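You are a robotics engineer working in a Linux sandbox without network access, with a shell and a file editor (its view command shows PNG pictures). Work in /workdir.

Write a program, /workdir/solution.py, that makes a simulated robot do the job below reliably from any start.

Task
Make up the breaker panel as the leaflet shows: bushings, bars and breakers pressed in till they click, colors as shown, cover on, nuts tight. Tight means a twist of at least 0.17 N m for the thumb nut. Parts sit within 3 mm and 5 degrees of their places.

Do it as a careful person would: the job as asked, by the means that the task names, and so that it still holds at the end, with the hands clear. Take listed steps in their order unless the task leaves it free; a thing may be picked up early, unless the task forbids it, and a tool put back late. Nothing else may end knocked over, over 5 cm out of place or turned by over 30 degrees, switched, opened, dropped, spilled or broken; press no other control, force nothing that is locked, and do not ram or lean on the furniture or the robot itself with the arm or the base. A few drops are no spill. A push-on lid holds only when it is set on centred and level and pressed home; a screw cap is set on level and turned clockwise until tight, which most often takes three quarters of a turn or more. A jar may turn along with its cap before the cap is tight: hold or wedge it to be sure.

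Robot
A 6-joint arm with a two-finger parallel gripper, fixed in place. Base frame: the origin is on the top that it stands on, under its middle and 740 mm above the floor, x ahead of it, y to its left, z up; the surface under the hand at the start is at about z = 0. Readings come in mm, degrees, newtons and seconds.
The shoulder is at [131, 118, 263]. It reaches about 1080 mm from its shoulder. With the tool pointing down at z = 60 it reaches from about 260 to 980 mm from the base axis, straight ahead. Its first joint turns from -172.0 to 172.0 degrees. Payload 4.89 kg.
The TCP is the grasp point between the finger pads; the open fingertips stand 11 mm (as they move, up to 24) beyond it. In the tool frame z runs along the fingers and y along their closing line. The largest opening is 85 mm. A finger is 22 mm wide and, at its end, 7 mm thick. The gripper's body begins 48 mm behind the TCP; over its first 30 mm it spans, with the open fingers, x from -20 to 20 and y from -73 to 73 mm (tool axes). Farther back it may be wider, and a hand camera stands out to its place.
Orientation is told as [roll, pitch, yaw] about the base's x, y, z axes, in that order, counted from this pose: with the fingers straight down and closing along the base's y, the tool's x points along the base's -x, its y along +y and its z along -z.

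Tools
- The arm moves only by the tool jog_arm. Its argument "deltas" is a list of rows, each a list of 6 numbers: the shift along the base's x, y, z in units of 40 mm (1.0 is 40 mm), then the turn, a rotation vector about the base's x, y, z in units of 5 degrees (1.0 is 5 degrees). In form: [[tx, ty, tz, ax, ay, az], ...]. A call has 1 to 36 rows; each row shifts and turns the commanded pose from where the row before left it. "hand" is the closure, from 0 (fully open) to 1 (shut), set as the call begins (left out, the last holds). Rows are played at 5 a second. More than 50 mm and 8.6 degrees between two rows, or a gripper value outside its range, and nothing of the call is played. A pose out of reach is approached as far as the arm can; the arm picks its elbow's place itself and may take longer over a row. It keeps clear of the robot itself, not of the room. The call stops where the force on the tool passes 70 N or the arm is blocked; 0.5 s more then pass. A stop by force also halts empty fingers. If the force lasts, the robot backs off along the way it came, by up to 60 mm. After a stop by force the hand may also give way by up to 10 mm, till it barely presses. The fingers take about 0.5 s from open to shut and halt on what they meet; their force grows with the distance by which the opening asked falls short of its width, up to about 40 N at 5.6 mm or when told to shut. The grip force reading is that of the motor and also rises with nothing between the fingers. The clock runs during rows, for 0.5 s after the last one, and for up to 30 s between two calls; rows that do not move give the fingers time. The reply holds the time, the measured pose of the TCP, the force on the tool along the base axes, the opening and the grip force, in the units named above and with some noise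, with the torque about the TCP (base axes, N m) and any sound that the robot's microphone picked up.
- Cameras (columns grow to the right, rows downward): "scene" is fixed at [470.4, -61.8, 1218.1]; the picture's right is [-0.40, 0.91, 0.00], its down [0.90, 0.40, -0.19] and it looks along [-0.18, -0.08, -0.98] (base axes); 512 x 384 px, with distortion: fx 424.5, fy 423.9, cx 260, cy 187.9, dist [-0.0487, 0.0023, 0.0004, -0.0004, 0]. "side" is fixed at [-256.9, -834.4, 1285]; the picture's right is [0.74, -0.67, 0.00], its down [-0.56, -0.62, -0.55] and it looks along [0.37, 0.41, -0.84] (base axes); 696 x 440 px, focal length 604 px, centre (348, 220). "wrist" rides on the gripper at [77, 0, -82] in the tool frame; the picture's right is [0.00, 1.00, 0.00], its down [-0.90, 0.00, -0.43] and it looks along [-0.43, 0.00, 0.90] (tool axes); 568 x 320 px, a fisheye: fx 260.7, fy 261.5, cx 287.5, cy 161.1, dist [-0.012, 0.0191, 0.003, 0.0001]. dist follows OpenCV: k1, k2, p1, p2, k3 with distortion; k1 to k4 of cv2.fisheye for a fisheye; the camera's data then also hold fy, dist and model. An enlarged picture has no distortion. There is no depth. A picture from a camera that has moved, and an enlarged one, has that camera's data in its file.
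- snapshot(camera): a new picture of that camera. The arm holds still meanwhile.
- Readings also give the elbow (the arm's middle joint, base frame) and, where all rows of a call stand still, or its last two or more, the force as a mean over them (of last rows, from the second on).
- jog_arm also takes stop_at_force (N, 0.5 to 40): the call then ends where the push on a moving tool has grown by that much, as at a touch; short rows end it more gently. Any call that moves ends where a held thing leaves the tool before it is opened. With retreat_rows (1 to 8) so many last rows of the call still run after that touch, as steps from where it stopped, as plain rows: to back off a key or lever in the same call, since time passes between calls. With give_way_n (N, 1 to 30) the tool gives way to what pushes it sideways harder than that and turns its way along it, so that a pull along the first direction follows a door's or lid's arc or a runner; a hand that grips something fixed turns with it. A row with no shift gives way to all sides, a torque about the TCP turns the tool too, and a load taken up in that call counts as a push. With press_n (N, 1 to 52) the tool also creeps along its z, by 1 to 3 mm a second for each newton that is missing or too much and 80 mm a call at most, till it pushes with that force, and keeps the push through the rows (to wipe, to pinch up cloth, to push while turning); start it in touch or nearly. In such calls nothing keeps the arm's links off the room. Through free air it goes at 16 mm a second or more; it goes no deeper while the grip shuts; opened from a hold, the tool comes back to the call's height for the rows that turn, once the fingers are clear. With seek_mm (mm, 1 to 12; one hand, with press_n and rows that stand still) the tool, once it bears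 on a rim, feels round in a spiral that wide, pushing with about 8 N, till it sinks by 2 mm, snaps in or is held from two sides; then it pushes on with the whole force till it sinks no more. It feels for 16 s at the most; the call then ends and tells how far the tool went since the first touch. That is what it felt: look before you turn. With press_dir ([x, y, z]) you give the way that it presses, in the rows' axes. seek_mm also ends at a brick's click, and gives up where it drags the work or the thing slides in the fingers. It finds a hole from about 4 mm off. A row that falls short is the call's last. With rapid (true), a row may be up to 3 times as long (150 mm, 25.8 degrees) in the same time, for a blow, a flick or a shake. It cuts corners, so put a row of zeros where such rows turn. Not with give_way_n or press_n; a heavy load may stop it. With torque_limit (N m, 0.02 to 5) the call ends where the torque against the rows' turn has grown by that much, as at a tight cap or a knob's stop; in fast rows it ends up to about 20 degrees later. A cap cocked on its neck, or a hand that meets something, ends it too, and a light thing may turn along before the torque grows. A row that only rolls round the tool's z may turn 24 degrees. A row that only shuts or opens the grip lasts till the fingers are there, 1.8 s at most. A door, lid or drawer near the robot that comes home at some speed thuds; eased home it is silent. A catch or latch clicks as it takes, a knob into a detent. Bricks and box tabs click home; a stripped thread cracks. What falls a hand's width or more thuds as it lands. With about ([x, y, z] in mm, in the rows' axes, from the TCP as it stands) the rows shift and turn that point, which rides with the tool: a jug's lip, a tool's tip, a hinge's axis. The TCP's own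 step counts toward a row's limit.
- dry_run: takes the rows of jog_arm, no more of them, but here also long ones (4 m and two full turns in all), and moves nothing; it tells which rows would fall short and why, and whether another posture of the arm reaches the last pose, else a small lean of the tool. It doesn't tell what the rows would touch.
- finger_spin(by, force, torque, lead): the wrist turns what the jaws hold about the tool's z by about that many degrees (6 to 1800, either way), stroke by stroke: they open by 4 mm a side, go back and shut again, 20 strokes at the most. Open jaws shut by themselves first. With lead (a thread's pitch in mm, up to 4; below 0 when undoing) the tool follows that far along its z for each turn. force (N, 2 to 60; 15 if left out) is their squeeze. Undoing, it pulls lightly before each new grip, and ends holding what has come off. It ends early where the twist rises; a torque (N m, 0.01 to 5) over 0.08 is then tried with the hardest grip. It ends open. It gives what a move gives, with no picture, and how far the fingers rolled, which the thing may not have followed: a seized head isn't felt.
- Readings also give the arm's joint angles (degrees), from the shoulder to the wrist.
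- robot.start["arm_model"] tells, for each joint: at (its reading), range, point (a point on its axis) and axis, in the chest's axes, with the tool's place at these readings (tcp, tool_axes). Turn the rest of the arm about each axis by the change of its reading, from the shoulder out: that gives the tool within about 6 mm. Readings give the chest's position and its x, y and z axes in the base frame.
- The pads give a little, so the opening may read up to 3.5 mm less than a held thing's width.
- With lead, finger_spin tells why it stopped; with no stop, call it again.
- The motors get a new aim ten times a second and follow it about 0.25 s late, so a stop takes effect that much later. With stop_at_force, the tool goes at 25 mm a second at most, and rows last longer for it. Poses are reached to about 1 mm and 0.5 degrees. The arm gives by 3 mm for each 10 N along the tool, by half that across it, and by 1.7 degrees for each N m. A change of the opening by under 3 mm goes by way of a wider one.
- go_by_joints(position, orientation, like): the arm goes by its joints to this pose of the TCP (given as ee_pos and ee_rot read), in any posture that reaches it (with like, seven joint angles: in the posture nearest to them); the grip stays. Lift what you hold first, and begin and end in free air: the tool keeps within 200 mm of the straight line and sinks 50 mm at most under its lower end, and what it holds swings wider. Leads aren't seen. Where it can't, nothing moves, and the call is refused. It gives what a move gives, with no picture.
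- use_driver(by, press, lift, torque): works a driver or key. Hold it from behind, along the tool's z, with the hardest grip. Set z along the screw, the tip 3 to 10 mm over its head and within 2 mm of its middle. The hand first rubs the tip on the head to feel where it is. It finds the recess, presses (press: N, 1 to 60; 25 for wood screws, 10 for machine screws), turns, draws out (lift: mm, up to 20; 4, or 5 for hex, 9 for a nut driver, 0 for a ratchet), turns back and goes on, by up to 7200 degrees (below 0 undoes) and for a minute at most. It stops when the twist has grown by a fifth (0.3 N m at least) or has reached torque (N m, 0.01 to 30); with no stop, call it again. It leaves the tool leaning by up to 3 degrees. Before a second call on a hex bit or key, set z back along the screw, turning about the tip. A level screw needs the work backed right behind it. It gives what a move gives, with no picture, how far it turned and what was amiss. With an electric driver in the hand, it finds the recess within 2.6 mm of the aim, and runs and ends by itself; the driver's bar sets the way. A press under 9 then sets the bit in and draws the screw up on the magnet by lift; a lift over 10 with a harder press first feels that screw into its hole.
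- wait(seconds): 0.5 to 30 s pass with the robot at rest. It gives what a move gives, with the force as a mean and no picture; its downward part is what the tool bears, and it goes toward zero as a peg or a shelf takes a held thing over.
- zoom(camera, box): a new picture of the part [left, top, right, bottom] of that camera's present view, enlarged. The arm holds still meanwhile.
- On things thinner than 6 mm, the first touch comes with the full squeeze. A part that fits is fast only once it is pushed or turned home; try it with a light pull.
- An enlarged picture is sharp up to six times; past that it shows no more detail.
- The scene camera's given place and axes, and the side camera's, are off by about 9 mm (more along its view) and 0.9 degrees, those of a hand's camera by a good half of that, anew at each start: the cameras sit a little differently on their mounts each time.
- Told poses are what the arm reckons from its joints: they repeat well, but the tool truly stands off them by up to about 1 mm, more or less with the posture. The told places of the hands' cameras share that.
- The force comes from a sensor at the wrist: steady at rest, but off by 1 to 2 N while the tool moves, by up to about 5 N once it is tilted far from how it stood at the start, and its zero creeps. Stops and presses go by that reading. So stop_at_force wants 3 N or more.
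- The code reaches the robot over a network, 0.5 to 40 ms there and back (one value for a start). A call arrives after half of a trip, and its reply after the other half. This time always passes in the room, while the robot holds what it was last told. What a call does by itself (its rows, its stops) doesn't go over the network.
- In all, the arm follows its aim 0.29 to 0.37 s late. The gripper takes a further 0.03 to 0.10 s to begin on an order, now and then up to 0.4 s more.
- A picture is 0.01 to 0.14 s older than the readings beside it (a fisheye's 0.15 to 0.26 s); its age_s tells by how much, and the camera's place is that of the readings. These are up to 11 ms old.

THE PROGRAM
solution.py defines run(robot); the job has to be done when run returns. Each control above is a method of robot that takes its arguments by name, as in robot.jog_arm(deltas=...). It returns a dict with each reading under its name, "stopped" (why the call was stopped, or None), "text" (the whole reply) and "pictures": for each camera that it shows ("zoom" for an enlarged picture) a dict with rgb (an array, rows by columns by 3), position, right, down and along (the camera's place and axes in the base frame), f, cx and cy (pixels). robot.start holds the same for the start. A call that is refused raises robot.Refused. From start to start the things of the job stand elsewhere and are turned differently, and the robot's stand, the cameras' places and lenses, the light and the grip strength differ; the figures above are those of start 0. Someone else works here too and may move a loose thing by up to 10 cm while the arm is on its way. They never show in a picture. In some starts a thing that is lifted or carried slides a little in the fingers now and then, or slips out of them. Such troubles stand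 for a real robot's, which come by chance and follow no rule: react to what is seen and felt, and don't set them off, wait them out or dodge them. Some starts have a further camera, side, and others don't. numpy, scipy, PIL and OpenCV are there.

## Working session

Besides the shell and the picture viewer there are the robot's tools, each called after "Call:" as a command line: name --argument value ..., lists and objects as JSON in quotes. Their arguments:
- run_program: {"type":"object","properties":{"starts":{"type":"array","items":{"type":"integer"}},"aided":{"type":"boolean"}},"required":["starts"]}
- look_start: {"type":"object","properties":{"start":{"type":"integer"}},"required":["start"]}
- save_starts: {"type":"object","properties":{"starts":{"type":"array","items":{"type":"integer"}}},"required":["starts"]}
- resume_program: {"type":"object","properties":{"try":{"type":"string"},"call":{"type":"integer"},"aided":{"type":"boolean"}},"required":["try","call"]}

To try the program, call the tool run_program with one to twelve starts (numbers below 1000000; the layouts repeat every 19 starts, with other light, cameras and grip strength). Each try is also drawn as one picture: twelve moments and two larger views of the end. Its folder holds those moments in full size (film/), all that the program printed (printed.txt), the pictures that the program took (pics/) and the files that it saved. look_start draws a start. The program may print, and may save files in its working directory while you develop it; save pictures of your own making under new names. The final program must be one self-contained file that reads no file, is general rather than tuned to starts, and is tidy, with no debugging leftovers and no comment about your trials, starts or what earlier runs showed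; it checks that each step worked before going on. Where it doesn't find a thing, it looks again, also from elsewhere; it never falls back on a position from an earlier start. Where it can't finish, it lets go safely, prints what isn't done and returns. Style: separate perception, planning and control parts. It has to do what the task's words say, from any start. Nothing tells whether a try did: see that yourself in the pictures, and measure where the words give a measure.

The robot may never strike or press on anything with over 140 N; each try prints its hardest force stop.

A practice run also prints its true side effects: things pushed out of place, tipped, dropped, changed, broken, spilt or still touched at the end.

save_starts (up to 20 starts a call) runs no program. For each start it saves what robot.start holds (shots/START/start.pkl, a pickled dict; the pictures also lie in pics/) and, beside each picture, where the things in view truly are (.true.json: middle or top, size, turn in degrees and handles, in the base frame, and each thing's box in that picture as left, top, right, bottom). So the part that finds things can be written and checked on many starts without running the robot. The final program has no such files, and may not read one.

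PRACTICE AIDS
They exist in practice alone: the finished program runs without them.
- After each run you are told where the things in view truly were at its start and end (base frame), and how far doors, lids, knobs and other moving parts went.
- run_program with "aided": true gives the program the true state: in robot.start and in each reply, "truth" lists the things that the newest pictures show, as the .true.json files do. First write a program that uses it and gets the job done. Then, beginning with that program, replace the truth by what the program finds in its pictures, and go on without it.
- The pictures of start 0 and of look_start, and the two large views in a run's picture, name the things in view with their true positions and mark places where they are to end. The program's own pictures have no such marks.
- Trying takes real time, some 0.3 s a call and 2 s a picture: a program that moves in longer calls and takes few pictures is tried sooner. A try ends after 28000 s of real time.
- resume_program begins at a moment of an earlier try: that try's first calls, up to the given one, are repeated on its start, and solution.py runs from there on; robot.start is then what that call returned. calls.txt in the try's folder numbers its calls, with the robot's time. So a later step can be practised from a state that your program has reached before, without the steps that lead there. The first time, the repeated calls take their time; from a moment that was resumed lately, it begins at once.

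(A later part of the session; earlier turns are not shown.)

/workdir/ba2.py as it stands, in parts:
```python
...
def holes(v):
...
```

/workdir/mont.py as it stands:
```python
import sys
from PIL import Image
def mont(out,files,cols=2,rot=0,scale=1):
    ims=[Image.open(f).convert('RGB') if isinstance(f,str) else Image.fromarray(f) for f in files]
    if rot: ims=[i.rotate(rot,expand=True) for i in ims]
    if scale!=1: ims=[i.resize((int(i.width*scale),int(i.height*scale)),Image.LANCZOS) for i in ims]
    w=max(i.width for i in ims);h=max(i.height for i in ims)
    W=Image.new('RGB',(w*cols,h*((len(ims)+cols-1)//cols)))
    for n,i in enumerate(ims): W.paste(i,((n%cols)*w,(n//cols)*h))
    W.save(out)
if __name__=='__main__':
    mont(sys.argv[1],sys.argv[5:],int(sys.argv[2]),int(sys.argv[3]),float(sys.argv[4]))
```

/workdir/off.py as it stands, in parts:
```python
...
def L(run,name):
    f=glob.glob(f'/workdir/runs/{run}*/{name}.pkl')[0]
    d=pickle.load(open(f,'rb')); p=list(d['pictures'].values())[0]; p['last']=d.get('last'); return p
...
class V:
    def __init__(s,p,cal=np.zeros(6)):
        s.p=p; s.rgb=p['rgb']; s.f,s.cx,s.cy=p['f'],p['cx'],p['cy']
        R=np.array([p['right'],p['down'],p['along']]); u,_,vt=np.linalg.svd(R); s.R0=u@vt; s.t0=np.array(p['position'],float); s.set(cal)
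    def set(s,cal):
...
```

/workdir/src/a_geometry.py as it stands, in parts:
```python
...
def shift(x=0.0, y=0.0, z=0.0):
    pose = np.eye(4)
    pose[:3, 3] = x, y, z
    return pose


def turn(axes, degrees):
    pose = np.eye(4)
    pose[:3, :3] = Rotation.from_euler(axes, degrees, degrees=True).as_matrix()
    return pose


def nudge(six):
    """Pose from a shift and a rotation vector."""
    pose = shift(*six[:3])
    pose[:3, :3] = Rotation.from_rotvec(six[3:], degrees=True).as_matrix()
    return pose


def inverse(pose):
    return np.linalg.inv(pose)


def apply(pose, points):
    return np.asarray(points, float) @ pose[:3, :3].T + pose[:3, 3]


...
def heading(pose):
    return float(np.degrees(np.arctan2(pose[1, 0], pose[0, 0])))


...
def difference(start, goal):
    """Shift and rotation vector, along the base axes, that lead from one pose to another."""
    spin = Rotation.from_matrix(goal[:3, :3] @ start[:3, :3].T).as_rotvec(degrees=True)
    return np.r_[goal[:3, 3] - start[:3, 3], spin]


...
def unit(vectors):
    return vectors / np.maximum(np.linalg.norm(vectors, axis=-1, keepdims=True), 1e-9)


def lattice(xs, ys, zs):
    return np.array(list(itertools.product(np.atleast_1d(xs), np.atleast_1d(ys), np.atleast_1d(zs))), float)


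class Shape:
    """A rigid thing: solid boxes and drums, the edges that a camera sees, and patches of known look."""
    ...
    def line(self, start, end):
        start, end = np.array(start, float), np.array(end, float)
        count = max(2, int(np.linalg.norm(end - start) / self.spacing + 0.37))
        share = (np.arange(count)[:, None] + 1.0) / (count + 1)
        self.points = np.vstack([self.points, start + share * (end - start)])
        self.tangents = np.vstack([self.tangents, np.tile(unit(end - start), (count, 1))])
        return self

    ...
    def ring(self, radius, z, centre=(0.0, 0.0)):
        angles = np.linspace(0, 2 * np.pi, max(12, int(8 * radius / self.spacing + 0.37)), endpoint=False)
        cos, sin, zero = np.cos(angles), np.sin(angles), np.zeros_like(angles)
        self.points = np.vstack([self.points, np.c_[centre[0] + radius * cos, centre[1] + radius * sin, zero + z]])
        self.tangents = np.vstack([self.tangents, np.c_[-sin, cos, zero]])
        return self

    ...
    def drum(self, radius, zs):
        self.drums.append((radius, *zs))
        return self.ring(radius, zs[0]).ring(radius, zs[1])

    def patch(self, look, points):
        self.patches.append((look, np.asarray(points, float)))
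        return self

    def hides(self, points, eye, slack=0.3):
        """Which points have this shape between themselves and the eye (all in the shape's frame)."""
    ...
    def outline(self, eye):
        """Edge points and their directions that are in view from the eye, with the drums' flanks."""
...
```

View /workdir/v/a.png

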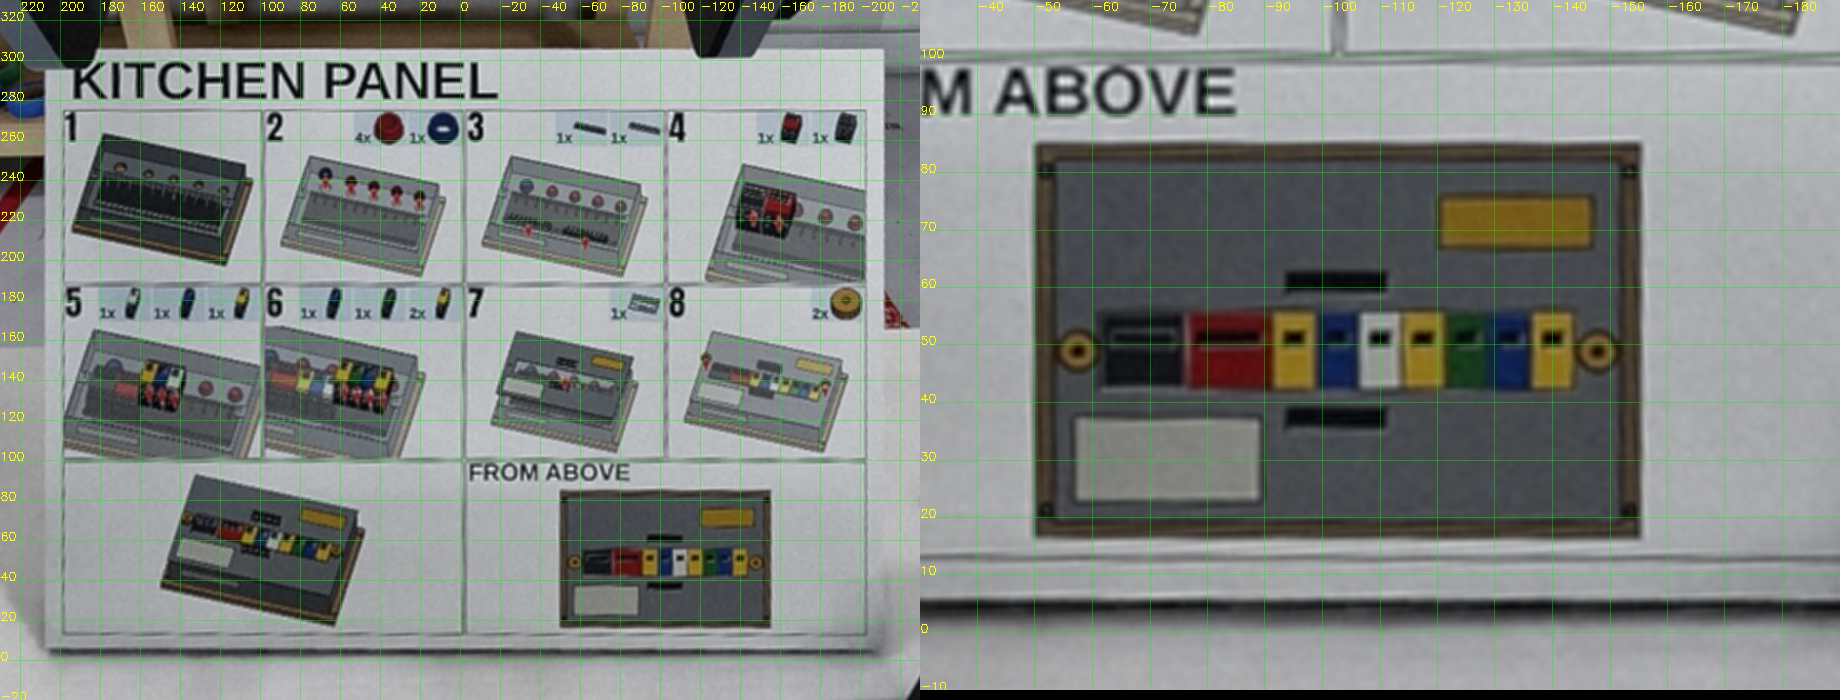

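```bash
cd /workdir; cat > src/b_models.py <<'EOF'


# ======================================================================================
# Models: the parts, the panel, the leaflet and the gripper, each in its own frame
# ======================================================================================

@dataclass(eq=False)
class Kind:
    """A sort of part. Its origin is the middle of its underside, its axes are the panel's once it is fitted."""
    name: str
    family: str
    shape: Shape
    period: float           # it looks the same after this turn about z; 0 for a round part
    grip_width: float
    grip_height: float      # of the fingertips over the underside
    grip_offset: float = 0.0
    slots: int = 0

    def headings(self, step):
        return np.arange(0.0, self.period or step, step)


def bushing(name, colour, radius):
    shape = Shape(2.0).drum(radius - 1.5, (0, 8)).drum(radius + 2, (8, 11)).drum(radius, (11, 21.3))
    shape.ring(radius - 4.1, 22).patch(colour, Shape(8).ring(radius - 2, 22).points)
    shape.patch("not " + colour, lattice([-2, 2], [-2, 2], 22)).patch("not " + colour, Shape(12).ring(radius + 14, 22).points)
    return Kind(name, "bushing", shape, 0, 2 * radius, 13.0)


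def thumb_nut():
    shape = Shape(2.0).drum(11.2, (3.5, 14.6)).ring(3.2, 15).patch("gold", Shape(6).ring(7.5, 15).points)
    shape.patch("pit", [[0, 0, 15]]).patch("not gold", Shape(12).ring(23, 15).points)
    return Kind("thumb nut", "nut", shape, 0, 22.4, 6.5)


def bar(name, base_look):
    screws = np.linspace(-43, 43, 8)
    shape = Shape(2.5).box((-8, 8), (-55, 55), (0, 13)).box((-4.75, 4.75), (-51, 51), (13, 21))
    for y in screws:
        shape.line((-3.3, y, 22), (3.3, y, 22))
    shape.patch("ink", lattice([-1, 1], screws, 22)).patch("not ink", lattice(0, screws[1:] - 6.1, 22))
    shape.patch("not dark", lattice(0, screws[1:] - 6.1, 22)).patch("not ink", lattice(0, [-67.5, -55.5, 55.5, 67.5], 22))
    shape.patch(base_look, lattice([-6.5, 6.5], screws, 13))
    return Kind(name, "bar", shape, 180, 9.5, 15.0)


def breaker(colour, slots):
    half = 12.5 * slots - 0.4
    shape = Shape(3.0).box((-37.5, 37.5), (-half, half), (0, 51)).box((-22.3, 22.3), (-half, half), (51, 63))
    shape.box((3, 11), (6.1 - half, half - 6.1), (63, 74))
    screws = [0.0] if slots == 1 else [-12.5, 12.5]
    for y in screws:
        shape.ring(2.9, 53, (-30.7, y))
    across = np.linspace(3.5 - half, half - 3.5, 1 + slots)
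    shape.patch(colour, lattice([-20, -2, 15, 19], across, 63))
    shape.patch("dark", np.vstack([lattice([-30, 27, 34], across, 51), lattice(7, across / 3, 74)]))
    shape.patch("dark", lattice(7, across / 3, 74)).patch("spot", lattice(-30.7, screws, 53))
    if colour == "slate":
        shape.patch("chalk", lattice([-15, -10], np.linspace(-15, 15, 5), 63))
    return Kind("main breaker" if colour == "slate" else colour + " breaker", "breaker", shape, 360, 44.6, 54.5, slots=slots)


def panel_cover():
    shape = Shape(6.0).frame((-100, 114), (-167, 167), 2).frame((-23, 23), (-140, 140), 2)
    shape.boxes.append(np.array([[-100, -167, 0], [114, 167, 2]], float))
    shape.frame((61.5, 91.3), (-150, -61), 2).frame((-89.5, -39), (45, 156), 2)
    shape.box((35, 45), (-30, 30), (2, 22)).box((-45, -35), (-30, 30), (2, 22))
    shape.ring(3.3, 2, (0, STUD_Y)).ring(3.3, 2, (0, -STUD_Y))
    shape.patch("yellow", lattice([65, 88], [-146, -105, -65], 2)).patch("dark", lattice([-40, 40], [-26, 0, 26], 22))
    shape.patch("light", lattice([-86, -42], [49, 100, 152], 2))
    shape.patch("not yellow", [[56, -105, 2], [97, -105, 2], [76, -156, 2], [76, -55, 2]])
    return Kind("cover", "cover", shape, 360, 10.0, 5.0, grip_offset=40.0)


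# The panel's origin is on the table, midway between its studs; x points to the row of holes.
FLOOR_Z, DECK_Z, RIM_Z, STUD_TOP_Z, STUD_Y = 20.0, 27.0, 82.0, 100.0, 153.0
SLOT_Y = 127.0 - 25.4 * np.arange(11)
HOLES = [(74.0, y) for y in (115.0, 50.0, -8.0, -66.0, -124.0)]
BAR_SEATS = [(-69.0, 72.0), (-69.0, -72.0)]
DIGITS = np.c_[[-20.5, -20.15, -19.9, -20.1, -19.85, -20.05, -18.85, -20.05, -20.0, -20.25, -20.5],
               SLOT_Y + [0.4, 0.15, -0.1, -0.1, 0.35, 0.45, 0.2, 0.25, 0.15, -0.2, 0.3], np.full(11, 26.7)]
PANEL_SOLIDS = [((-97, -95), (-165, 165), (0, RIM_Z)), ((109, 111), (-165, 165), (0, RIM_Z)),
                ((-97, 111), (163, 165), (0, RIM_Z)), ((-97, 111), (-165, -163), (0, RIM_Z)),
                ((-108, 122), (-177, 177), (0, FLOOR_Z)), ((-43, 43), (-144, 144), (0, 35)),
                ((-12, 12), (145, 163), (70, 83)), ((-12, 12), (-163, -145), (70, 83)),
                ((-3, 3), (150, 156), (RIM_Z, STUD_TOP_Z)), ((-3, 3), (-156, -150), (RIM_Z, STUD_TOP_Z))]

FEEDER_BUSHING, CABLE_BUSHING = bushing("feeder bushing", "blue", 15.0), bushing("cable bushing", "red", 12.0)
NEUTRAL_BAR, GROUND_BAR = bar("neutral bar", "not near green"), bar("ground bar", "near green")
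BREAKERS = {colour: breaker(colour, slots) for colour, slots in
            (("slate", 2), ("red", 2), ("yellow", 1), ("blue", 1), ("white", 1), ("green", 1))}
COVER, NUT = panel_cover(), thumb_nut()


def panel_shape():
    shape = Shape(8.0)
    for solid in PANEL_SOLIDS:
        shape.box(*solid)
    shape.patch("near chalk", DIGITS).patch("dark", lattice([-33, -4, 6], SLOT_Y[::2], DECK_Z))
    return shape.patch("near copper", lattice(24, SLOT_Y, 41))


PANEL = panel_shape()

# The leaflet's x runs up the sheet from the table, its y to the left; it leans back on a stand.
LEAFLET_LEAN = turn("y", -60.0)
LEAFLET_VIEW_MIDDLE = np.array([51.0, -101.4, 0.0])
LEAFLET_SLOTS = lattice(45.5, -101.4 + SLOT_Y * 0.2945, 0)


def leaflet_shape():
    shape = Shape(5.0).frame((16.5, 85), (-154.2, -48.7), 0).frame((42.5, 55.5), (-142.5, -60.2), 0)
    shape.frame((66.5, 75.5), (-145.7, -118.7), 0).frame((23, 37.5), (-87.7, -55.7), 0)
    shape.ring(3.6, 0, (49, -56.2)).ring(3.6, 0, (49, -146.5))
    shape.boxes.append(np.array([[0, -210, -8], [306, 210, 0]], float))
    shape.patch("near yellow", lattice(71, [-141, -132, -123], 0))
    shape.patch("not light", np.vstack([lattice(22, [-148, -125, -100], 0), lattice(79, [-110, -85, -55], 0),
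                                        lattice([50, 71], [110, 130], 0), lattice(228, [115, 150, 180], 0)]))
    return shape.patch("light", np.vstack([lattice([22, 50, 79], [-190, -163, -40, 25, 180], 0),
                                           lattice(290, [-60, -130, -200], 0)]))


LEAFLET = leaflet_shape()

CAMERA_IN_TOOL = np.array([[0, -0.9035, -0.4286, 77], [1, 0, 0, 0], [0, -0.4286, 0.9035, -82], [0, 0, 0, 1]])
PEDESTAL = Shape(20.0).box((-130, 155), (-220, 130), (68, 102))


def fingertip_reach(opening):
    """How far the fingertips stand beyond the TCP."""
    return float(np.interp(opening, [17, 25, 34.5, 42.5, 55, 68.5, 77, 85], [24.2, 23.9, 23, 22.2, 19.7, 16.6, 13.7, 10.7]))


def gripper_shape(opening):
    tip, shape = fingertip_reach(opening), Shape(7.0)
    steps = [(11, 0, 7, 0, 37.5), (7.5, 7, 13.5, 6, 38), (14, 0, 24, 36, 41), (14, 5, 33, 41, 47),
             (14, 5, 42, 47, 55), (14, 5, 56, 55, 72)]
    for side, (half, inner, outer, low, high) in itertools.product((-1, 1), steps):
        across = sorted(side * min(opening / 2 + depth, 73) for depth in (inner, outer))
        shape.box((-half, half), across, (tip - high, tip - low))
    shape.spacing = 14.0
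    shape.box((-20, 20), (-73, 73), (-100, -48)).box((-38, 38), (-38, 38), (-160, -100))
    return shape.box((-56, -28), (-19, 19), (-122, -82)).box((38, 104), (-15, 15), (-118, -84))
EOF
cat > src/c_perception.py <<'EOF'


# ======================================================================================
# Perception
# ======================================================================================

def ramp(values, start, end):
    return np.clip((values - start) / (end - start), 0, 1).astype(np.float32)


@dataclass
class Lens:
    """What is learned about the hand camera: how it sits on its mount, and the colour that it gives the table."""
    mount: np.ndarray = field(default_factory=lambda: np.eye(4))
    white: np.ndarray = field(default_factory=lambda: np.full(3, 150.0))

    def balance(self, views):
        pixels = np.vstack([view.rgb[::4, ::4].reshape(-1, 3) for view in views]).astype(float)
        brightness = pixels.mean(1)
        low, high = np.percentile(brightness, [65, 90])
        self.white = np.median(pixels[(brightness >= low) & (brightness <= high)], axis=0)


class View:
    """An enlarged picture of the hand camera, with the things that stand in its way."""

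    def __init__(self, picture, lens, distance, screens=()):
        self.rgb, self.lens, self.screens = picture["rgb"], lens, list(screens)
        self.focal, self.middle = picture["f"], np.array([picture["cx"], picture["cy"]]) - 0.5
        self.pixels_per_mm = self.focal / distance
        self.told = shift(*picture["position"])
        self.told[:3, :3] = Rotation.from_matrix(np.c_[picture["right"], picture["down"], picture["along"]]).as_matrix()
        self.cache = {}

    @property
    def pose(self):
        return self.told @ self.lens.mount

    @property
    def eye(self):
        return self.pose[:3, 3]

    def matrix(self):
        optics = np.array([[self.focal, 0, self.middle[0]], [0, self.focal, self.middle[1]], [0, 0, 1]])
        return optics @ inverse(self.pose)[:3]

    def project(self, points):
        matrix = self.matrix()
        image = points @ matrix[:, :3].T + matrix[:, 3]
        return image[..., :2] / np.maximum(image[..., 2:], 1e-3)

    def screen(self, shape, pose):
        self.screens.append((shape, pose))
        self.cache.pop("open", None)

    def sees(self, points):
        pixels = self.project(points)
        seen = np.all((pixels > 4) & (pixels < np.array(self.rgb.shape[1::-1]) - 5), axis=1)
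        for shape, pose in self.screens:
            local = inverse(pose)
            seen &= ~shape.hides(apply(local, points), apply(local, self.eye), slack=-1.5)
        return seen

    def open_part(self):
        """1 where no screen covers the picture."""
        if "open" not in self.cache:
            mask = np.ones(self.rgb.shape[:2], np.uint8)
            for shape, pose in self.screens:
                for low, high in shape.boxes:
                    corners = apply(pose, lattice(*np.c_[low - 2, high + 2]))
                    corners = np.vstack([(1 - s) * corners[:, None] + s * corners for s in np.linspace(0, 1, 9)]).reshape(-1, 3)
                    corners = corners[apply(inverse(self.pose), corners)[:, 2] > 12]
                    if len(corners) > 2:
                        cv2.fillConvexPoly(mask, cv2.convexHull(self.project(corners).astype(np.int32)), 0)
            self.cache["open"] = mask.astype(np.float32)
        return self.cache["open"]

    def kernel(self, size):
        return cv2.getStructuringElement(cv2.MORPH_ELLIPSE, (max(3, int(size * self.pixels_per_mm) | 1),) * 2)

    def look(self, name):
        """For each pixel, how far (0 to 1) it has the named look."""
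        if name.startswith("not "):
            return 1 - self.look(name[4:])
        if name not in self.cache:
            near = name.startswith("near ")
            self.cache[name] = cv2.dilate(self.look(name[5:]), self.kernel(6)) if near else self.judge(name)
        return self.cache[name]

    def judge(self, name):
        red, green, blue = np.moveaxis(self.rgb.astype(np.float32) / self.lens.white.astype(np.float32), -1, 0)
        most, least = np.maximum(np.maximum(red, green), blue), np.minimum(np.minimum(red, green), blue)

        def excess(amount, start, end):
            return ramp(amount / (most + 0.12), start, end)

        def stands_out(level, size, operation, start, end):
            return ramp(cv2.morphologyEx(np.log(level + 0.15), operation, self.kernel(size)), start, end)

        return {
            "dark": lambda: ramp(most, 0.62, 0.42),
            "light": lambda: ramp(least, 0.45, 0.65),
            "white": lambda: ramp(least, 0.55, 0.8),
            "slate": lambda: ramp(most, 0.85, 0.65) * excess(most - least, 0.32, 0.2),
            "red": lambda: excess(red - np.maximum(green, blue), 0.22, 0.38),
            "blue": lambda: excess(blue - red, 0.25, 0.4) * excess(blue - green, 0.08, 0.18),
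            "green": lambda: excess(green - np.maximum(red, blue), 0.05, 0.15),
            "yellow": lambda: excess(np.minimum(red, green) - blue, 0.22, 0.38),
            "gold": lambda: excess(np.minimum(red, green) - blue, 0.1, 0.22),
            "copper": lambda: excess(red - blue, 0.2, 0.4),
            "chalk": lambda: stands_out(least, 7, cv2.MORPH_TOPHAT, 0.25, 0.6),
            "spot": lambda: stands_out(least, 10, cv2.MORPH_TOPHAT, 0.15, 0.5),
            "pit": lambda: stands_out(most, 10, cv2.MORPH_BLACKHAT, 0.15, 0.5),
            "ink": lambda: cv2.dilate(stands_out(most, 4, cv2.MORPH_BLACKHAT, 0.05, 0.2), self.kernel(1.6)),
        }[name]()

    def smooth(self):
        if "smooth" not in self.cache:
            self.cache["smooth"] = cv2.GaussianBlur(np.log(self.rgb / self.lens.white + 0.15).astype(np.float32), (0, 0), 1.0)
        return self.cache["smooth"]

    def grain(self):
        """The direction of the edges near each pixel, as cosine and sine of the doubled angle."""
        if "grain" not in self.cache:
            across, down = (cv2.Sobel(self.smooth(), -1, *order) / 8 for order in ((1, 0), (0, 1)))
            power = (across ** 2 + down ** 2).sum(2) + 0.02 ** 2
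            both = np.dstack([(across ** 2 - down ** 2).sum(2) / power, 2 * (across * down).sum(2) / power])
            self.cache["grain"] = cv2.GaussianBlur(both, (0, 0), 0.4 * self.pixels_per_mm)
        return self.cache["grain"]

    @staticmethod
    def sample(image, pixels):
        flat = pixels.reshape(pixels.shape[0], -1, 2).astype(np.float32)
        values = cv2.remap(image, flat[..., 0], flat[..., 1], cv2.INTER_LINEAR, borderMode=cv2.BORDER_REPLICATE)
        return values.reshape(pixels.shape[:-1] + image.shape[2:])

    def normals(self, points, tangents):
        along = unit(self.project(points + 0.1 * tangents) - self.project(points))
        return np.c_[-along[:, 1], along[:, 0]]

    def edges(self, points, tangents, reach):
        """For each outline point the edge found beside it: its pixel, its normal and how far it is to be trusted."""
        pixels, normals = self.project(points), self.normals(points, tangents)
        reach = max(1.5, reach * self.pixels_per_mm)
        steps = np.arange(-reach - 1, reach + 1.01, 0.5)
        along = np.c_[normals[:, 1], -normals[:, 0]][:, None, None] * np.array([-2, 0, 2])[:, None]
        profile = self.sample(self.smooth(), pixels[:, None, None] + normals[:, None, None] * steps[:, None, None] + along).mean(2)
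        slope, steps = np.linalg.norm(profile[:, 2:] - profile[:, :-2], axis=-1), steps[1:-1]
        peak = (slope[:, 1:-1] >= slope[:, 2:]) & (slope[:, 1:-1] > slope[:, :-2])
        merit = np.sqrt(slope[:, 1:-1]) * peak * np.exp(-(steps[1:-1] / reach) ** 2)
        rows, best = np.arange(len(pixels)), merit.argmax(1) + 1
        before, top, after = (slope[rows, best + k] for k in (-1, 0, 1))
        offset = steps[best] + 0.25 * (before - after) / np.minimum(before - 2 * top + after, -1e-6)
        return pixels + normals * np.clip(offset, -reach, reach)[:, None], normals, ramp(top, 0.015, 0.08) * (merit.max(1) > 0)


class Plan:
    """Views laid over each other as seen from above, to search for things by their patches."""
    MARGIN = 260.0

    def __init__(self, views, middle, reach, cell):
        self.views, self.cell, self.layers = views, cell, {}
        self.pad, self.size = int(self.MARGIN / cell), int(2 * reach / cell) + 1
        self.corner = np.asarray(middle[:2], float) - (self.size // 2) * cell

    def layer(self, look, z):
        if (look, z) not in self.layers:
            start, side = self.corner - self.pad * self.cell, self.size + 2 * self.pad
            plane = np.array([[0, self.cell, start[0]], [self.cell, 0, start[1]], [0, 0, z], [0, 0, 1]])
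            total = np.zeros((side, side, 2), np.float32)
            for view in self.views:
                both = np.dstack([view.look(look) * view.open_part(), view.open_part()])
                both = cv2.blur(both, (int(self.cell * view.pixels_per_mm) | 1,) * 2)
                total += cv2.warpPerspective(both, view.matrix() @ plane, (side, side), flags=cv2.INTER_LINEAR | cv2.WARP_INVERSE_MAP)
            self.layers[look, z] = (total[..., 0] + 0.03) / (total[..., 1] + 0.1)
        return self.layers[look, z]

    def search(self, shape, rest, headings, count=1, spacing=20.0):
        """The likeliest poses, with their scores, of a shape that rests as given and may be shifted and turned."""
        best, best_heading = np.zeros((2, self.size, self.size), np.float32)
        for angle in headings:
            score = np.ones_like(best)
            for look, points in shape.patches:
                total = np.zeros_like(best)
                for x, y, z in apply(turn("z", angle) @ rest, points):
                    row, column = self.pad + round(x / self.cell), self.pad + round(y / self.cell)
                    total += self.layer(look, round(z))[row:row + self.size, column:column + self.size]
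                score *= total / len(points)
            best_heading[score > best] = angle
            np.maximum(best, score, out=best)
        found = []
        for _ in range(count):
            row, column = np.unravel_index(best.argmax(), best.shape)
            x, y = self.corner + self.cell * np.array([row, column])
            found.append((float(best[row, column]), shift(x, y) @ turn("z", best_heading[row, column]) @ rest))
            cv2.circle(best, (int(column), int(row)), int(spacing / self.cell), 0, -1)
        return found


def visible_outline(view, shape, pose):
    points, tangents = shape.outline(apply(inverse(pose), view.eye))
    points, tangents = apply(pose, points), tangents @ pose[:3, :3].T
    seen = view.sees(points)
    return points[seen], tangents[seen]


def fit_outline(views, shape, guess, frame, spans):
    """Move a shape till its outline lies on the pictures' edges. Returns its pose and the share of edges that agree.

    spans tells how far it may be shifted along and turned about the axes of the frame.
    """
    spans, local = np.array(spans, float), inverse(frame)
    size = np.linalg.norm(apply(local @ guess, shape.points), axis=1).mean()
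    grain_step = np.r_[np.full(3, 1.0), np.full(3, np.degrees(1.0 / size))]

    def motion(six):
        return frame @ nudge(six) @ local

    counts = (spans / grain_step).astype(int)
    shifts = lattice(*(np.arange(-n, n + 1) * step for n, step in zip(counts[:3], grain_step[:3])))
    turns = lattice(*(np.arange(-n, n + 1) * step for n, step in zip(counts[3:], grain_step[3:])))
    scores = np.zeros((len(turns), len(shifts)))
    for view in views:
        points, tangents = visible_outline(view, shape, guess)
        for row, spin in enumerate(turns if len(points) else []):
            move = motion(np.r_[0, 0, 0, spin])
            turned = apply(move, points)
            x, y = view.normals(turned, tangents @ move[:3, :3].T).T
            grain = view.sample(view.grain(), view.project(turned + (shifts @ frame[:3, :3].T)[:, None]))
            scores[row] += grain[..., 0] @ (x * x - y * y) + grain[..., 1] @ (2 * x * y)
    row, column = np.unravel_index(scores.argmax(), scores.shape)
    six = np.r_[shifts[column], turns[row]] * (scores.max() > 0)

    free, agreement = np.flatnonzero(spans), 0.0
    for reach in (2.0, 1.4, 1.0, 0.8, 0.8):
        slopes, misses, agreeing = [np.diag(0.5 / spans[free])], [0.5 * six[free] / spans[free]], []
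        for view in views:
            points, tangents = visible_outline(view, shape, motion(six) @ guess)
            if len(points) < 8:
                continue
            pixels, normals, trust = view.edges(points, tangents, reach)
            unmoved = apply(inverse(motion(six)), points)

            def miss(trial):
                return ((view.project(apply(motion(trial), unmoved)) - pixels) * normals).sum(1) / view.pixels_per_mm

            now = miss(six)
            weight = trust / np.hypot(1, now / (0.3 * reach))
            slopes.append(np.array([(miss(six + 1e-3 * np.eye(6)[k]) - now) / 1e-3 * weight for k in free]).T)
            misses.append(now * weight)
            agreeing.append(trust * (np.abs(now) < max(0.6, 1 / view.pixels_per_mm)))
        if not agreeing:
            return guess, 0.0
        six[free] -= np.linalg.lstsq(np.vstack(slopes), np.concatenate(misses), rcond=None)[0]
        agreement = float(np.concatenate(agreeing).mean())
    return motion(six) @ guess, agreement


def find_panel(views):
    """A rough pose of the panel and its score, from the one view that shows it best."""
    found = []
    for view in views:
        foot = view.eye - view.pose[:3, 2] * view.eye[2] / view.pose[2, 2]
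        found += Plan([view], foot, 300, 3).search(PANEL, np.eye(4), np.arange(0, 360, 3))
    return max(found, key=lambda candidate: candidate[0])


def digit_pixels(view, guess):
    """Pairs of a slot's index and the pixel of its number's centre of ink."""
    headings = heading(guess) + np.arange(-6, 6.1, 1.5)
    _, pose = Plan([view], guess[:3, 3], 36, 2).search(PANEL, shift(z=guess[2, 3]), headings)[0]
    window = lattice(np.arange(-11, 11.1, 0.25), np.arange(-11, 11.1, 0.25), 0)
    found = []
    for index, digit in enumerate(DIGITS):
        points = apply(pose, digit + window)
        level = view.sample((view.rgb / view.lens.white).min(2).astype(np.float32), view.project(points))
        ground, top = np.percentile(level, [50, 98])
        ink = ramp(level, ground + 0.2 * (top - ground), top)
        if view.sees(points[::50]).all() and top > 1.8 * ground and 10 < ink.sum() / 16 < 70:
            found.append((index, view.project(ink @ points / ink.sum())))
    return found


def calibrate(views, lens, guess):
    """Fit the camera's mount and the panel's pose to the slot numbers. Returns the pose, or None if they disagree."""
    sightings = [(view, *pair) for view in views for pair in digit_pixels(view, guess)]
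    if len(sightings) < 33:
        return None

    def panel_pose(values):
        return guess @ nudge(np.r_[values[6:9], 0, 0, values[9]])

    def misses(values):
        lens.mount, digits = nudge(values[:6]), apply(panel_pose(values), DIGITS)
        return np.concatenate([(view.project(digits[index]) - pixel) / view.pixels_per_mm for view, index, pixel in sightings])

    values = least_squares(misses, np.zeros(10), loss="cauchy", f_scale=2.0).x
    values = least_squares(misses, values, loss="cauchy", f_scale=0.25).x
    return panel_pose(values) if np.percentile(np.abs(misses(values)), 75) < 0.4 else None


def find_leaflet(views, table_z, middle, reach):
    plan = Plan(views, middle, reach, 4)
    return plan.search(LEAFLET, shift(z=table_z) @ LEAFLET_LEAN, np.arange(0, 360, 2.5))[0]


def read_leaflet(view, guess):
    """The leaflet's pose and the breakers that its picture from above shows, from slot 1 on; None if unclear."""
    frame = shift(*apply(guess, LEAFLET_VIEW_MIDDLE))
    pose, agreement = fit_outline([view], LEAFLET, guess, frame, (9, 9, 0, 0, 0, 4))
    pose, agreement = fit_outline([view], LEAFLET, pose, frame, (0.9, 0.9, 0.9, 0, 0, 0.5))
    window = lattice(np.linspace(-1.5, 1.5, 5), np.linspace(-1.8, 1.8, 5), 0)

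    def colour_at(point):
        return np.median(view.sample(view.rgb, view.project(apply(pose, point + window))), axis=0).astype(float)

    paper = colour_at(LEAFLET_VIEW_MIDDLE + [0, 62, 0])
    colours = []
    for point in LEAFLET_SLOTS:
        red, green, blue = shade = colour_at(point) / paper
        if np.ptp(shade) < 0.3 * shade.max() + 0.03:
            colours.append("white" if shade.max() > 0.55 else "slate")
        elif red == shade.max():
            colours.append("yellow" if green > 0.55 * red else "red")
        else:
            colours.append("blue" if blue > green else "green")
    order = []
    while colours:
        kind = BREAKERS[colours[0]]
        if agreement < 0.5 or colours[:kind.slots] != [colours[0]] * kind.slots:
            return None
        order.append(kind)
        del colours[:kind.slots]
    return pose, order
EOF
cat > dev.py <<'EOF'
import glob,pickle,time,sys
for f in sorted(glob.glob('/workdir/src/[a-d]_*.py')): exec(compile(open(f).read(),f,'exec'))
from mont import mont
from off import L
np.set_printoptions(suppress=True,linewidth=170,precision=2)
def toolpose(r): return shift(*r['ee_pos'])@turn('xyz',r['ee_rot'])@TOOL_DOWN
def view(run,name,lens,dist):
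    p=L(run,name); return View(p,lens,dist,[(gripper_shape(p['last']['grip_width']),toolpose(p['last'])),(PEDESTAL,np.eye(4))])
def draw(v,items,im=None):
    im=(np.clip(v.rgb/v.lens.white*170,0,255)*(.6+.4*v.open_part()[...,None])).astype('u1').copy() if im is None else im
    for sh,pose in items:
        for u in v.project(visible_outline(v,sh,pose)[0]): cv2.circle(im,(int(u[0]*16),int(u[1]*16)),14,(0,255,0),-1,cv2.LINE_AA,4)
    return im
def fmt(p): return f'{p[:3,3].round(2)} {heading(p):.2f}'
EOF
cat > t.py <<'EOF'
from dev import *
out=[]
for s in (2,7,11,13):
    run=f'009_start{s}'; lens=Lens(); t=time.time()
    sv=[view(run,f'sv{i}',lens,540) for i in range(6)]; lens.balance(sv)
    sc,g=find_panel(sv); print(s,'panel',round(sc,2),fmt(g),round(time.time()-t,1))
    cv=[view(run,f'cal{i}',lens,d) for i,d in enumerate((330,300,400,270,340,330))]
    print([len(digit_pixels(v,g)) for v in cv])
    P=calibrate(cv,lens,g); print(' cal',fmt(P),difference(np.eye(4),lens.mount),round(time.time()-t,1))
    sc,l=find_leaflet(sv,P[2,3],P[:3,3],600); print(' leaf',round(sc,2),fmt(l),round(time.time()-t,1))
    v=view(run,'leaf0',lens,280); l,order=read_leaflet(v,l); print(' ',fmt(l),[k.name[:3] for k in order])
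    pickle.dump((lens.mount,lens.white,P,l),open(f'runs/{run}/calib.pkl','wb'))
    out+=[draw(v,[(LEAFLET,l)]),draw(cv[1],[(PANEL,P)])]
mont('v/a.png',out,4,scale=.7)
EOF
python t.py
```

```text
2 panel 0.82 [ 292.75 -185.57    0.  ] 0.00 0.9
[11, 11, 11, 11, 11, 11]
 cal [ 293.06 -190.94    1.03] -0.66 [-2.58  2.89  0.16 -0.16 -0.39  1.23] 3.9
 leaf 0.77 [ 489.06 -286.94    1.03] -5.00 4.5Traceback (most recent call last):
  File "/workdir/t.py", line 11, in <module>
    v=view(run,'leaf0',lens,280); l,order=read_leaflet(v,l); print(' ',fmt(l),[k.name[:3] for k in order])
                                  ^^^^^^^
TypeError: cannot unpack non-iterable NoneType object
```

```bash
cd /workdir; cat > t.py <<'EOF'
from dev import *
out=[]
for s in (2,7,11,13):
    run=f'009_start{s}'; lens=Lens(); t=time.time()
    sv=[view(run,f'sv{i}',lens,540) for i in range(6)]; lens.balance(sv)
    sc,g=find_panel(sv); print(s,'panel',round(sc,2),fmt(g),round(time.time()-t,1))
    cv=[view(run,f'cal{i}',lens,d) for i,d in enumerate((330,300,400,270,340,330))]
    P=calibrate(cv,lens,g); print(' cal',fmt(P),difference(np.eye(4),lens.mount),round(time.time()-t,1))
    sc,l=find_leaflet(sv,P[2,3],P[:3,3],600); print(' leaf',round(sc,2),fmt(l),round(time.time()-t,1))
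    v=view(run,'leaf1',lens,280); r=read_leaflet(v,l)
    if r: l,order=r; print(' ',fmt(l),[k.name[:3] for k in order])
    pickle.dump((lens.mount,lens.white,P,l),open(f'runs/{run}/calib.pkl','wb'))
    out+=[draw(v,[(LEAFLET,l)]),draw(cv[1],[(PANEL,P)])]
mont('v/a.png',out,4,scale=.7)
EOF
python t.py
```

```text
2 panel 0.82 [ 292.75 -185.57    0.  ] 0.00 0.8
 cal [ 293.06 -190.94    1.03] -0.66 [-2.58  2.89  0.16 -0.16 -0.39  1.23] 2.4
 leaf 0.77 [ 489.06 -286.94    1.03] -5.00 3.1
7 panel 0.49 [ 287.95 -184.35    0.  ] 0.00 1.0
 cal [ 295.33 -189.79    0.1 ] 0.02 [-0.3   2.45 10.24  0.19 -0.45 -0.29] 2.5
 leaf 0.81 [ 491.33 -197.79    0.1 ] 5.00 3.1
  [ 491.74 -197.44   -0.9 ] 4.41 ['mai', 'red', 'yel', 'blu', 'whi', 'yel', 'gre', 'blu', 'yel']
11 panel 0.63 [ 298.53 -187.69    0.  ] 0.00 1.0
 cal [ 294.77 -189.25    2.04] 0.23 [-0.71 -6.15  6.23 -0.15 -0.46 -0.49] 3.1
 leaf 0.79 [ 498.77 -225.25    2.04] 0.00 3.8
  [ 494.47 -225.13    1.78] 2.23 ['mai', 'red', 'yel', 'blu', 'whi', 'yel', 'gre', 'blu', 'yel']
13 panel 0.81 [ 297.27 -191.89    0.  ] 0.00 1.2
 cal [ 294.73 -189.66    0.97] -0.33 [ -0.25   3.65 -10.95   0.31  -0.15   0.77] 3.1
 leaf 0.68 [ 466.73 -297.66    0.97] 0.00 3.8
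```

View /workdir/v/a.png

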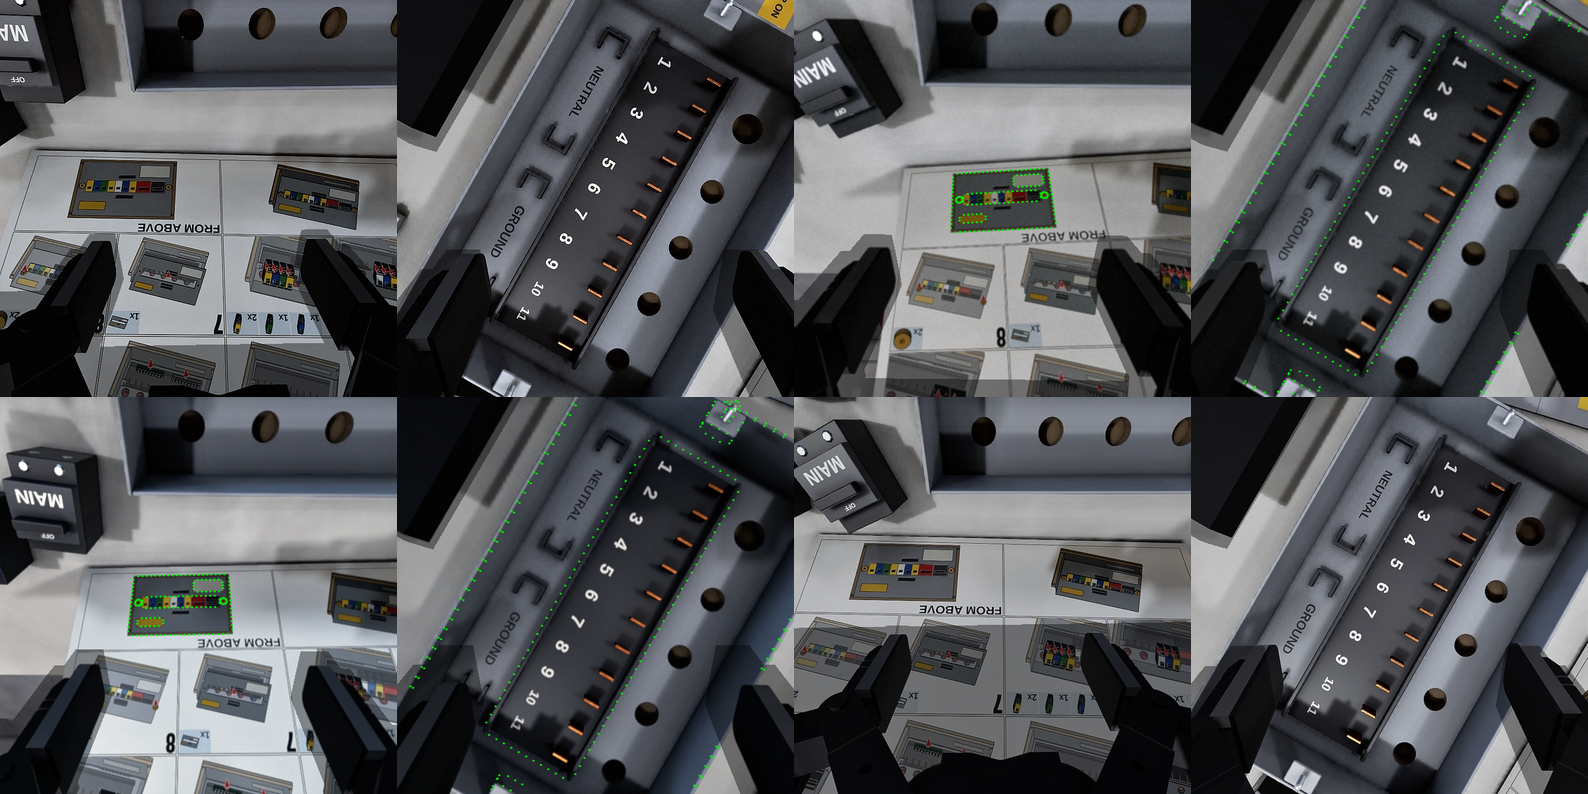

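```bash
cd /workdir; python - <<'EOF'
s=open('src/b_models.py').read()
a=s.index("    shape.spacing = 14.0")
s=s[:a]+'''    shape.spacing = 14.0
    shape.box((-14, 14), (-73, 73), (-92, -55)).box((-20, 20), (-42, 42), (-100, -48))
    return shape.box((-38, 38), (-38, 38), (-160, -100)).box((-56, -28), (-19, 19), (-122, -82))
'''
s=s.replace("PEDESTAL = ","CAMERA_HOUSING = Shape(12.0).box((38, 106), (-16, 16), (-120, -78))\nPEDESTAL = ")
open('src/b_models.py','w').write(s)
EOF
python t.py | grep -v panel; cat > t2.py <<'EOF'
from dev import *
for s in (2,7,11,13):
    run=f'009_start{s}'; m,w,guess,l=pickle.load(open(f'runs/{run}/calib.pkl','rb')); lens=Lens(m,w)
    cv=[view(run,f'cal{i}',lens,d) for i,d in enumerate((330,300,400,270,340,330))]
    S=[(v,*p) for v in cv for p in digit_pixels(v,guess)]; f0={v:v.focal for v in cv}
    def misses(x,free):
        lens.mount=nudge(x[:6]); P=guess@nudge(np.r_[x[6:9],0,x[11]*0,x[9]]); D=apply(P,DIGITS)
        for v in cv: v.focal=f0[v]*(1+x[10]*free/100)
        return np.concatenate([(v.project(D[i])-p)/v.pixels_per_mm for v,i,p in S])
    for free in (0,1):
        r=least_squares(misses,np.r_[difference(np.eye(4),m),np.zeros(6)],args=(free,),loss='cauchy',f_scale=.25)
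        sd=np.sqrt(np.diag(np.linalg.pinv(r.jac.T@r.jac)))*r.fun.std()
        print(s,free,r.x[:11],round(r.fun.std(),3),'sd',sd[[0,1,2,3,8,10]])
    e=r.fun.reshape(-1,2); print('   per view',[e[[k for k,o in enumerate(S) if o[0] is v]].mean(0).round(2).tolist() for v in cv])
EOF
python t2.py
```

```text
 cal [ 293.06 -190.94    1.03] -0.66 [-2.58  2.89  0.16 -0.16 -0.39  1.23] 3.3
 leaf 0.77 [ 489.06 -286.94    1.03] -5.00 4.0
  [ 486.22 -283.82    1.73] -3.25 ['mai', 'red', 'yel', 'blu', 'whi', 'yel', 'gre', 'blu', 'yel']
 cal [ 295.33 -189.79    0.1 ] 0.02 [-0.3   2.45 10.24  0.19 -0.45 -0.29] 3.1
 leaf 0.81 [ 491.33 -197.79    0.1 ] 5.00 3.8
  [ 491.74 -197.44   -0.9 ] 4.41 ['mai', 'red', 'yel', 'blu', 'whi', 'yel', 'gre', 'blu', 'yel']
 cal [ 294.77 -189.25    2.04] 0.23 [-0.71 -6.15  6.23 -0.15 -0.46 -0.49] 3.2
 leaf 0.79 [ 498.77 -225.25    2.04] 0.00 3.8
  [ 494.47 -225.13    1.78] 2.23 ['mai', 'red', 'yel', 'blu', 'whi', 'yel', 'gre', 'blu', 'yel']
 cal [ 294.73 -189.66    0.97] -0.33 [ -0.25   3.65 -10.95   0.31  -0.15   0.77] 3.0
 leaf 0.68 [ 466.73 -297.66    0.97] 0.00 3.5
  [ 468.49 -291.94    1.41] -2.15 ['mai', 'red', 'yel', 'blu', 'whi', 'yel', 'gre', 'blu', 'yel']
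2 0 [-2.49  2.88  0.13 -0.16 -0.41  1.22  0.   -0.01 -0.   -0.01  0.  ] 0.496 sd [0.87 1.02 0.61 0.19 0.58 0.  ]
2 1 [-2.48  2.87 -1.53 -0.16 -0.41  1.37  0.01 -0.04  0.   -0.16  0.52] 0.496 sd [0.94 1.   4.45 0.18 0.56 1.4 ]
   per view [[0.07, -0.03], [-0.12, -0.04], [-0.16, 1.15], [-0.37, 0.05], [-0.04, -0.09], [0.17, -0.15]]
7 0 [-0.05  2.16 10.22  0.14 -0.49 -0.6  -0.07  0.08  0.04  0.32  0.  ] 0.307 sd [0.44 0.51 0.33 0.09 0.29 0.  ]
7 1 [-0.08  2.15  9.45  0.14 -0.48 -0.6  -0.06  0.08  0.05  0.32  0.25] 0.307 sd [0.44 0.51 1.84 0.09 0.29 0.59]
   per view [[0.11, 0.01], [-0.36, 0.08], [-0.1, 0.12], [-0.09, 0.09], [0.08, -0.09], [0.01, -0.16]]
11 0 [-0.52 -5.92  6.1  -0.11 -0.48  0.19  0.01 -0.11  0.09 -0.65  0.  ] 0.515 sd [0.84 1.08 0.7  0.2  0.69 0.  ]
11 1 [-0.39 -6.34  3.11 -0.19 -0.5  -0.   -0.   -0.05  0.04 -0.46  1.02] 0.514 sd [0.8  1.21 3.37 0.21 0.74 1.11]
   per view [[0.03, 0.07], [-0.01, -0.33], [-0.13, 0.61], [-0.18, 0.14], [1.39, -0.21], [0.06, -0.08]]
13 0 [ -0.08   3.11 -10.95   0.22  -0.17   0.35  -0.04   0.11  -0.04   0.4    0.  ] 0.537 sd [0.84 1.31 0.82 0.23 0.69 0.  ]
13 1 [ -0.1    3.16 -12.59   0.22  -0.17   0.47  -0.04   0.09  -0.04   0.29   0.5 ] 0.536 sd [0.84 1.27 4.38 0.22 0.68 1.3 ]
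   per view [[0.25, -0.0], [-0.26, 0.02], [-0.09, 1.27], [-0.07, 0.03], [-0.05, -0.0], [0.16, -0.27]]
```

```bash
cd /workdir; python - <<'EOF'
s=open('src/c_perception.py').read()
a=s.index("    window = lattice(np.arange(-11, 11.1, 0.25)"); b=s.index("def calibrate")
s=s[:a]+'''    window = lattice(np.arange(-8, 8.1, 0.25), np.arange(-9, 9.1, 0.25), 0)
    whiteness, found = (view.rgb / view.lens.white).min(2).astype(np.float32), []
    for index, digit in enumerate(DIGITS):
        centre = apply(pose, digit)
        for _ in range(3):
            points = centre + window @ pose[:3, :3].T
            level = view.sample(whiteness, view.project(points))
            ground, top = np.percentile(level, [40, 97])
            ink = ramp(level, ground + 0.25 * (top - ground), top + 1e-3) + 1e-6
            centre = ink @ points / ink.sum()
        if view.sees(points[::50]).all() and top > 1.8 * ground and 10 < ink.sum() / 16 < 70:
            found.append((index, view.project(centre)))
    return found


'''+s[b:]
open('src/c_perception.py','w').write(s)
EOF
sed -i 's/^    e=r.fun.reshape.*/&\n    print("   per digit",[e[[k for k,o in enumerate(S) if o[1]==i]].std(0).round(2).tolist() for i in range(11)],len(S))/' t2.py; python t2.py
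```

```text
2 0 [-2.5   2.91  0.1  -0.15 -0.41  1.2   0.01 -0.   -0.02  0.01  0.  ] 0.416 sd [0.73 0.86 0.52 0.16 0.5  0.  ]
2 1 [-2.47  2.88 -1.71 -0.16 -0.41  1.36  0.01 -0.03 -0.01 -0.15  0.56] 0.415 sd [0.78 0.85 3.66 0.15 0.48 1.15]
   per view [[0.07, -0.03], [-0.02, -0.13], [-0.16, 1.15], [-0.37, 0.05], [-0.05, -0.1], [0.12, -0.01]]
   per digit [[0.07, 0.37], [0.22, 0.38], [0.19, 0.39], [0.17, 0.38], [0.16, 0.41], [0.17, 0.44], [0.12, 0.45], [0.13, 0.48], [0.13, 0.51], [0.11, 0.57], [0.5, 0.94]] 65
7 0 [-0.29  2.35 10.28  0.17 -0.45 -0.35 -0.    0.01 -0.    0.05  0.  ] 0.334 sd [0.46 0.59 0.36 0.11 0.32 0.  ]
7 1 [-0.32  2.34  9.33  0.17 -0.45 -0.36  0.    0.01 -0.    0.07  0.31] 0.333 sd [0.46 0.58 1.98 0.11 0.32 0.63]
   per view [[0.07, 0.03], [-0.26, 0.12], [-0.12, 0.17], [-0.05, 0.08], [0.05, -0.13], [-0.01, -0.19]]
   per digit [[0.13, 0.05], [0.13, 0.1], [0.11, 0.1], [0.1, 0.1], [0.1, 0.12], [0.09, 0.12], [0.13, 0.08], [0.1, 0.11], [0.14, 0.09], [0.11, 0.14], [0.63, 1.2]] 65
11 0 [-0.53 -5.9   6.14 -0.1  -0.47  0.35  0.02 -0.15  0.08 -0.82  0.  ] 0.538 sd [0.87 1.13 0.74 0.21 0.74 0.  ]
11 1 [-0.41 -6.33  3.18 -0.18 -0.5   0.04  0.   -0.07  0.01 -0.5   1.02] 0.536 sd [0.84 1.29 3.55 0.23 0.79 1.17]
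   per view [[0.03, 0.1], [-0.03, -0.28], [-0.16, 0.63], [-0.19, 0.14], [1.37, -0.24], [0.06, -0.1]]
   per digit [[0.56, 0.22], [0.56, 0.23], [0.53, 0.28], [0.54, 0.26], [0.53, 0.29], [0.52, 0.3], [0.56, 0.31], [0.53, 0.34], [0.56, 0.37], [0.53, 0.44], [0.78, 1.2]] 66
13 0 [ -0.28   3.44 -10.95   0.27  -0.15   0.6    0.     0.04  -0.05   0.15   0.  ] 0.488 sd [0.71 1.1  0.7  0.19 0.59 0.  ]
13 1 [ -0.3    3.45 -12.19   0.27  -0.14   0.69   0.01   0.02  -0.05   0.07   0.38] 0.484 sd [0.71 1.07 3.84 0.19 0.58 1.15]
   per view [[0.15, -0.07], [-0.2, 0.05], [-0.09, 1.41], [-0.1, 0.0], [-0.07, -0.02], [0.08, -0.13]]
   per digit [[0.07, 0.67], [0.11, 0.67], [0.1, 0.6], [0.09, 0.55], [0.1, 0.54], [0.11, 0.53], [0.12, 0.5], [0.12, 0.49], [0.13, 0.48], [0.1, 0.51], [0.58, 1.02]] 63
```

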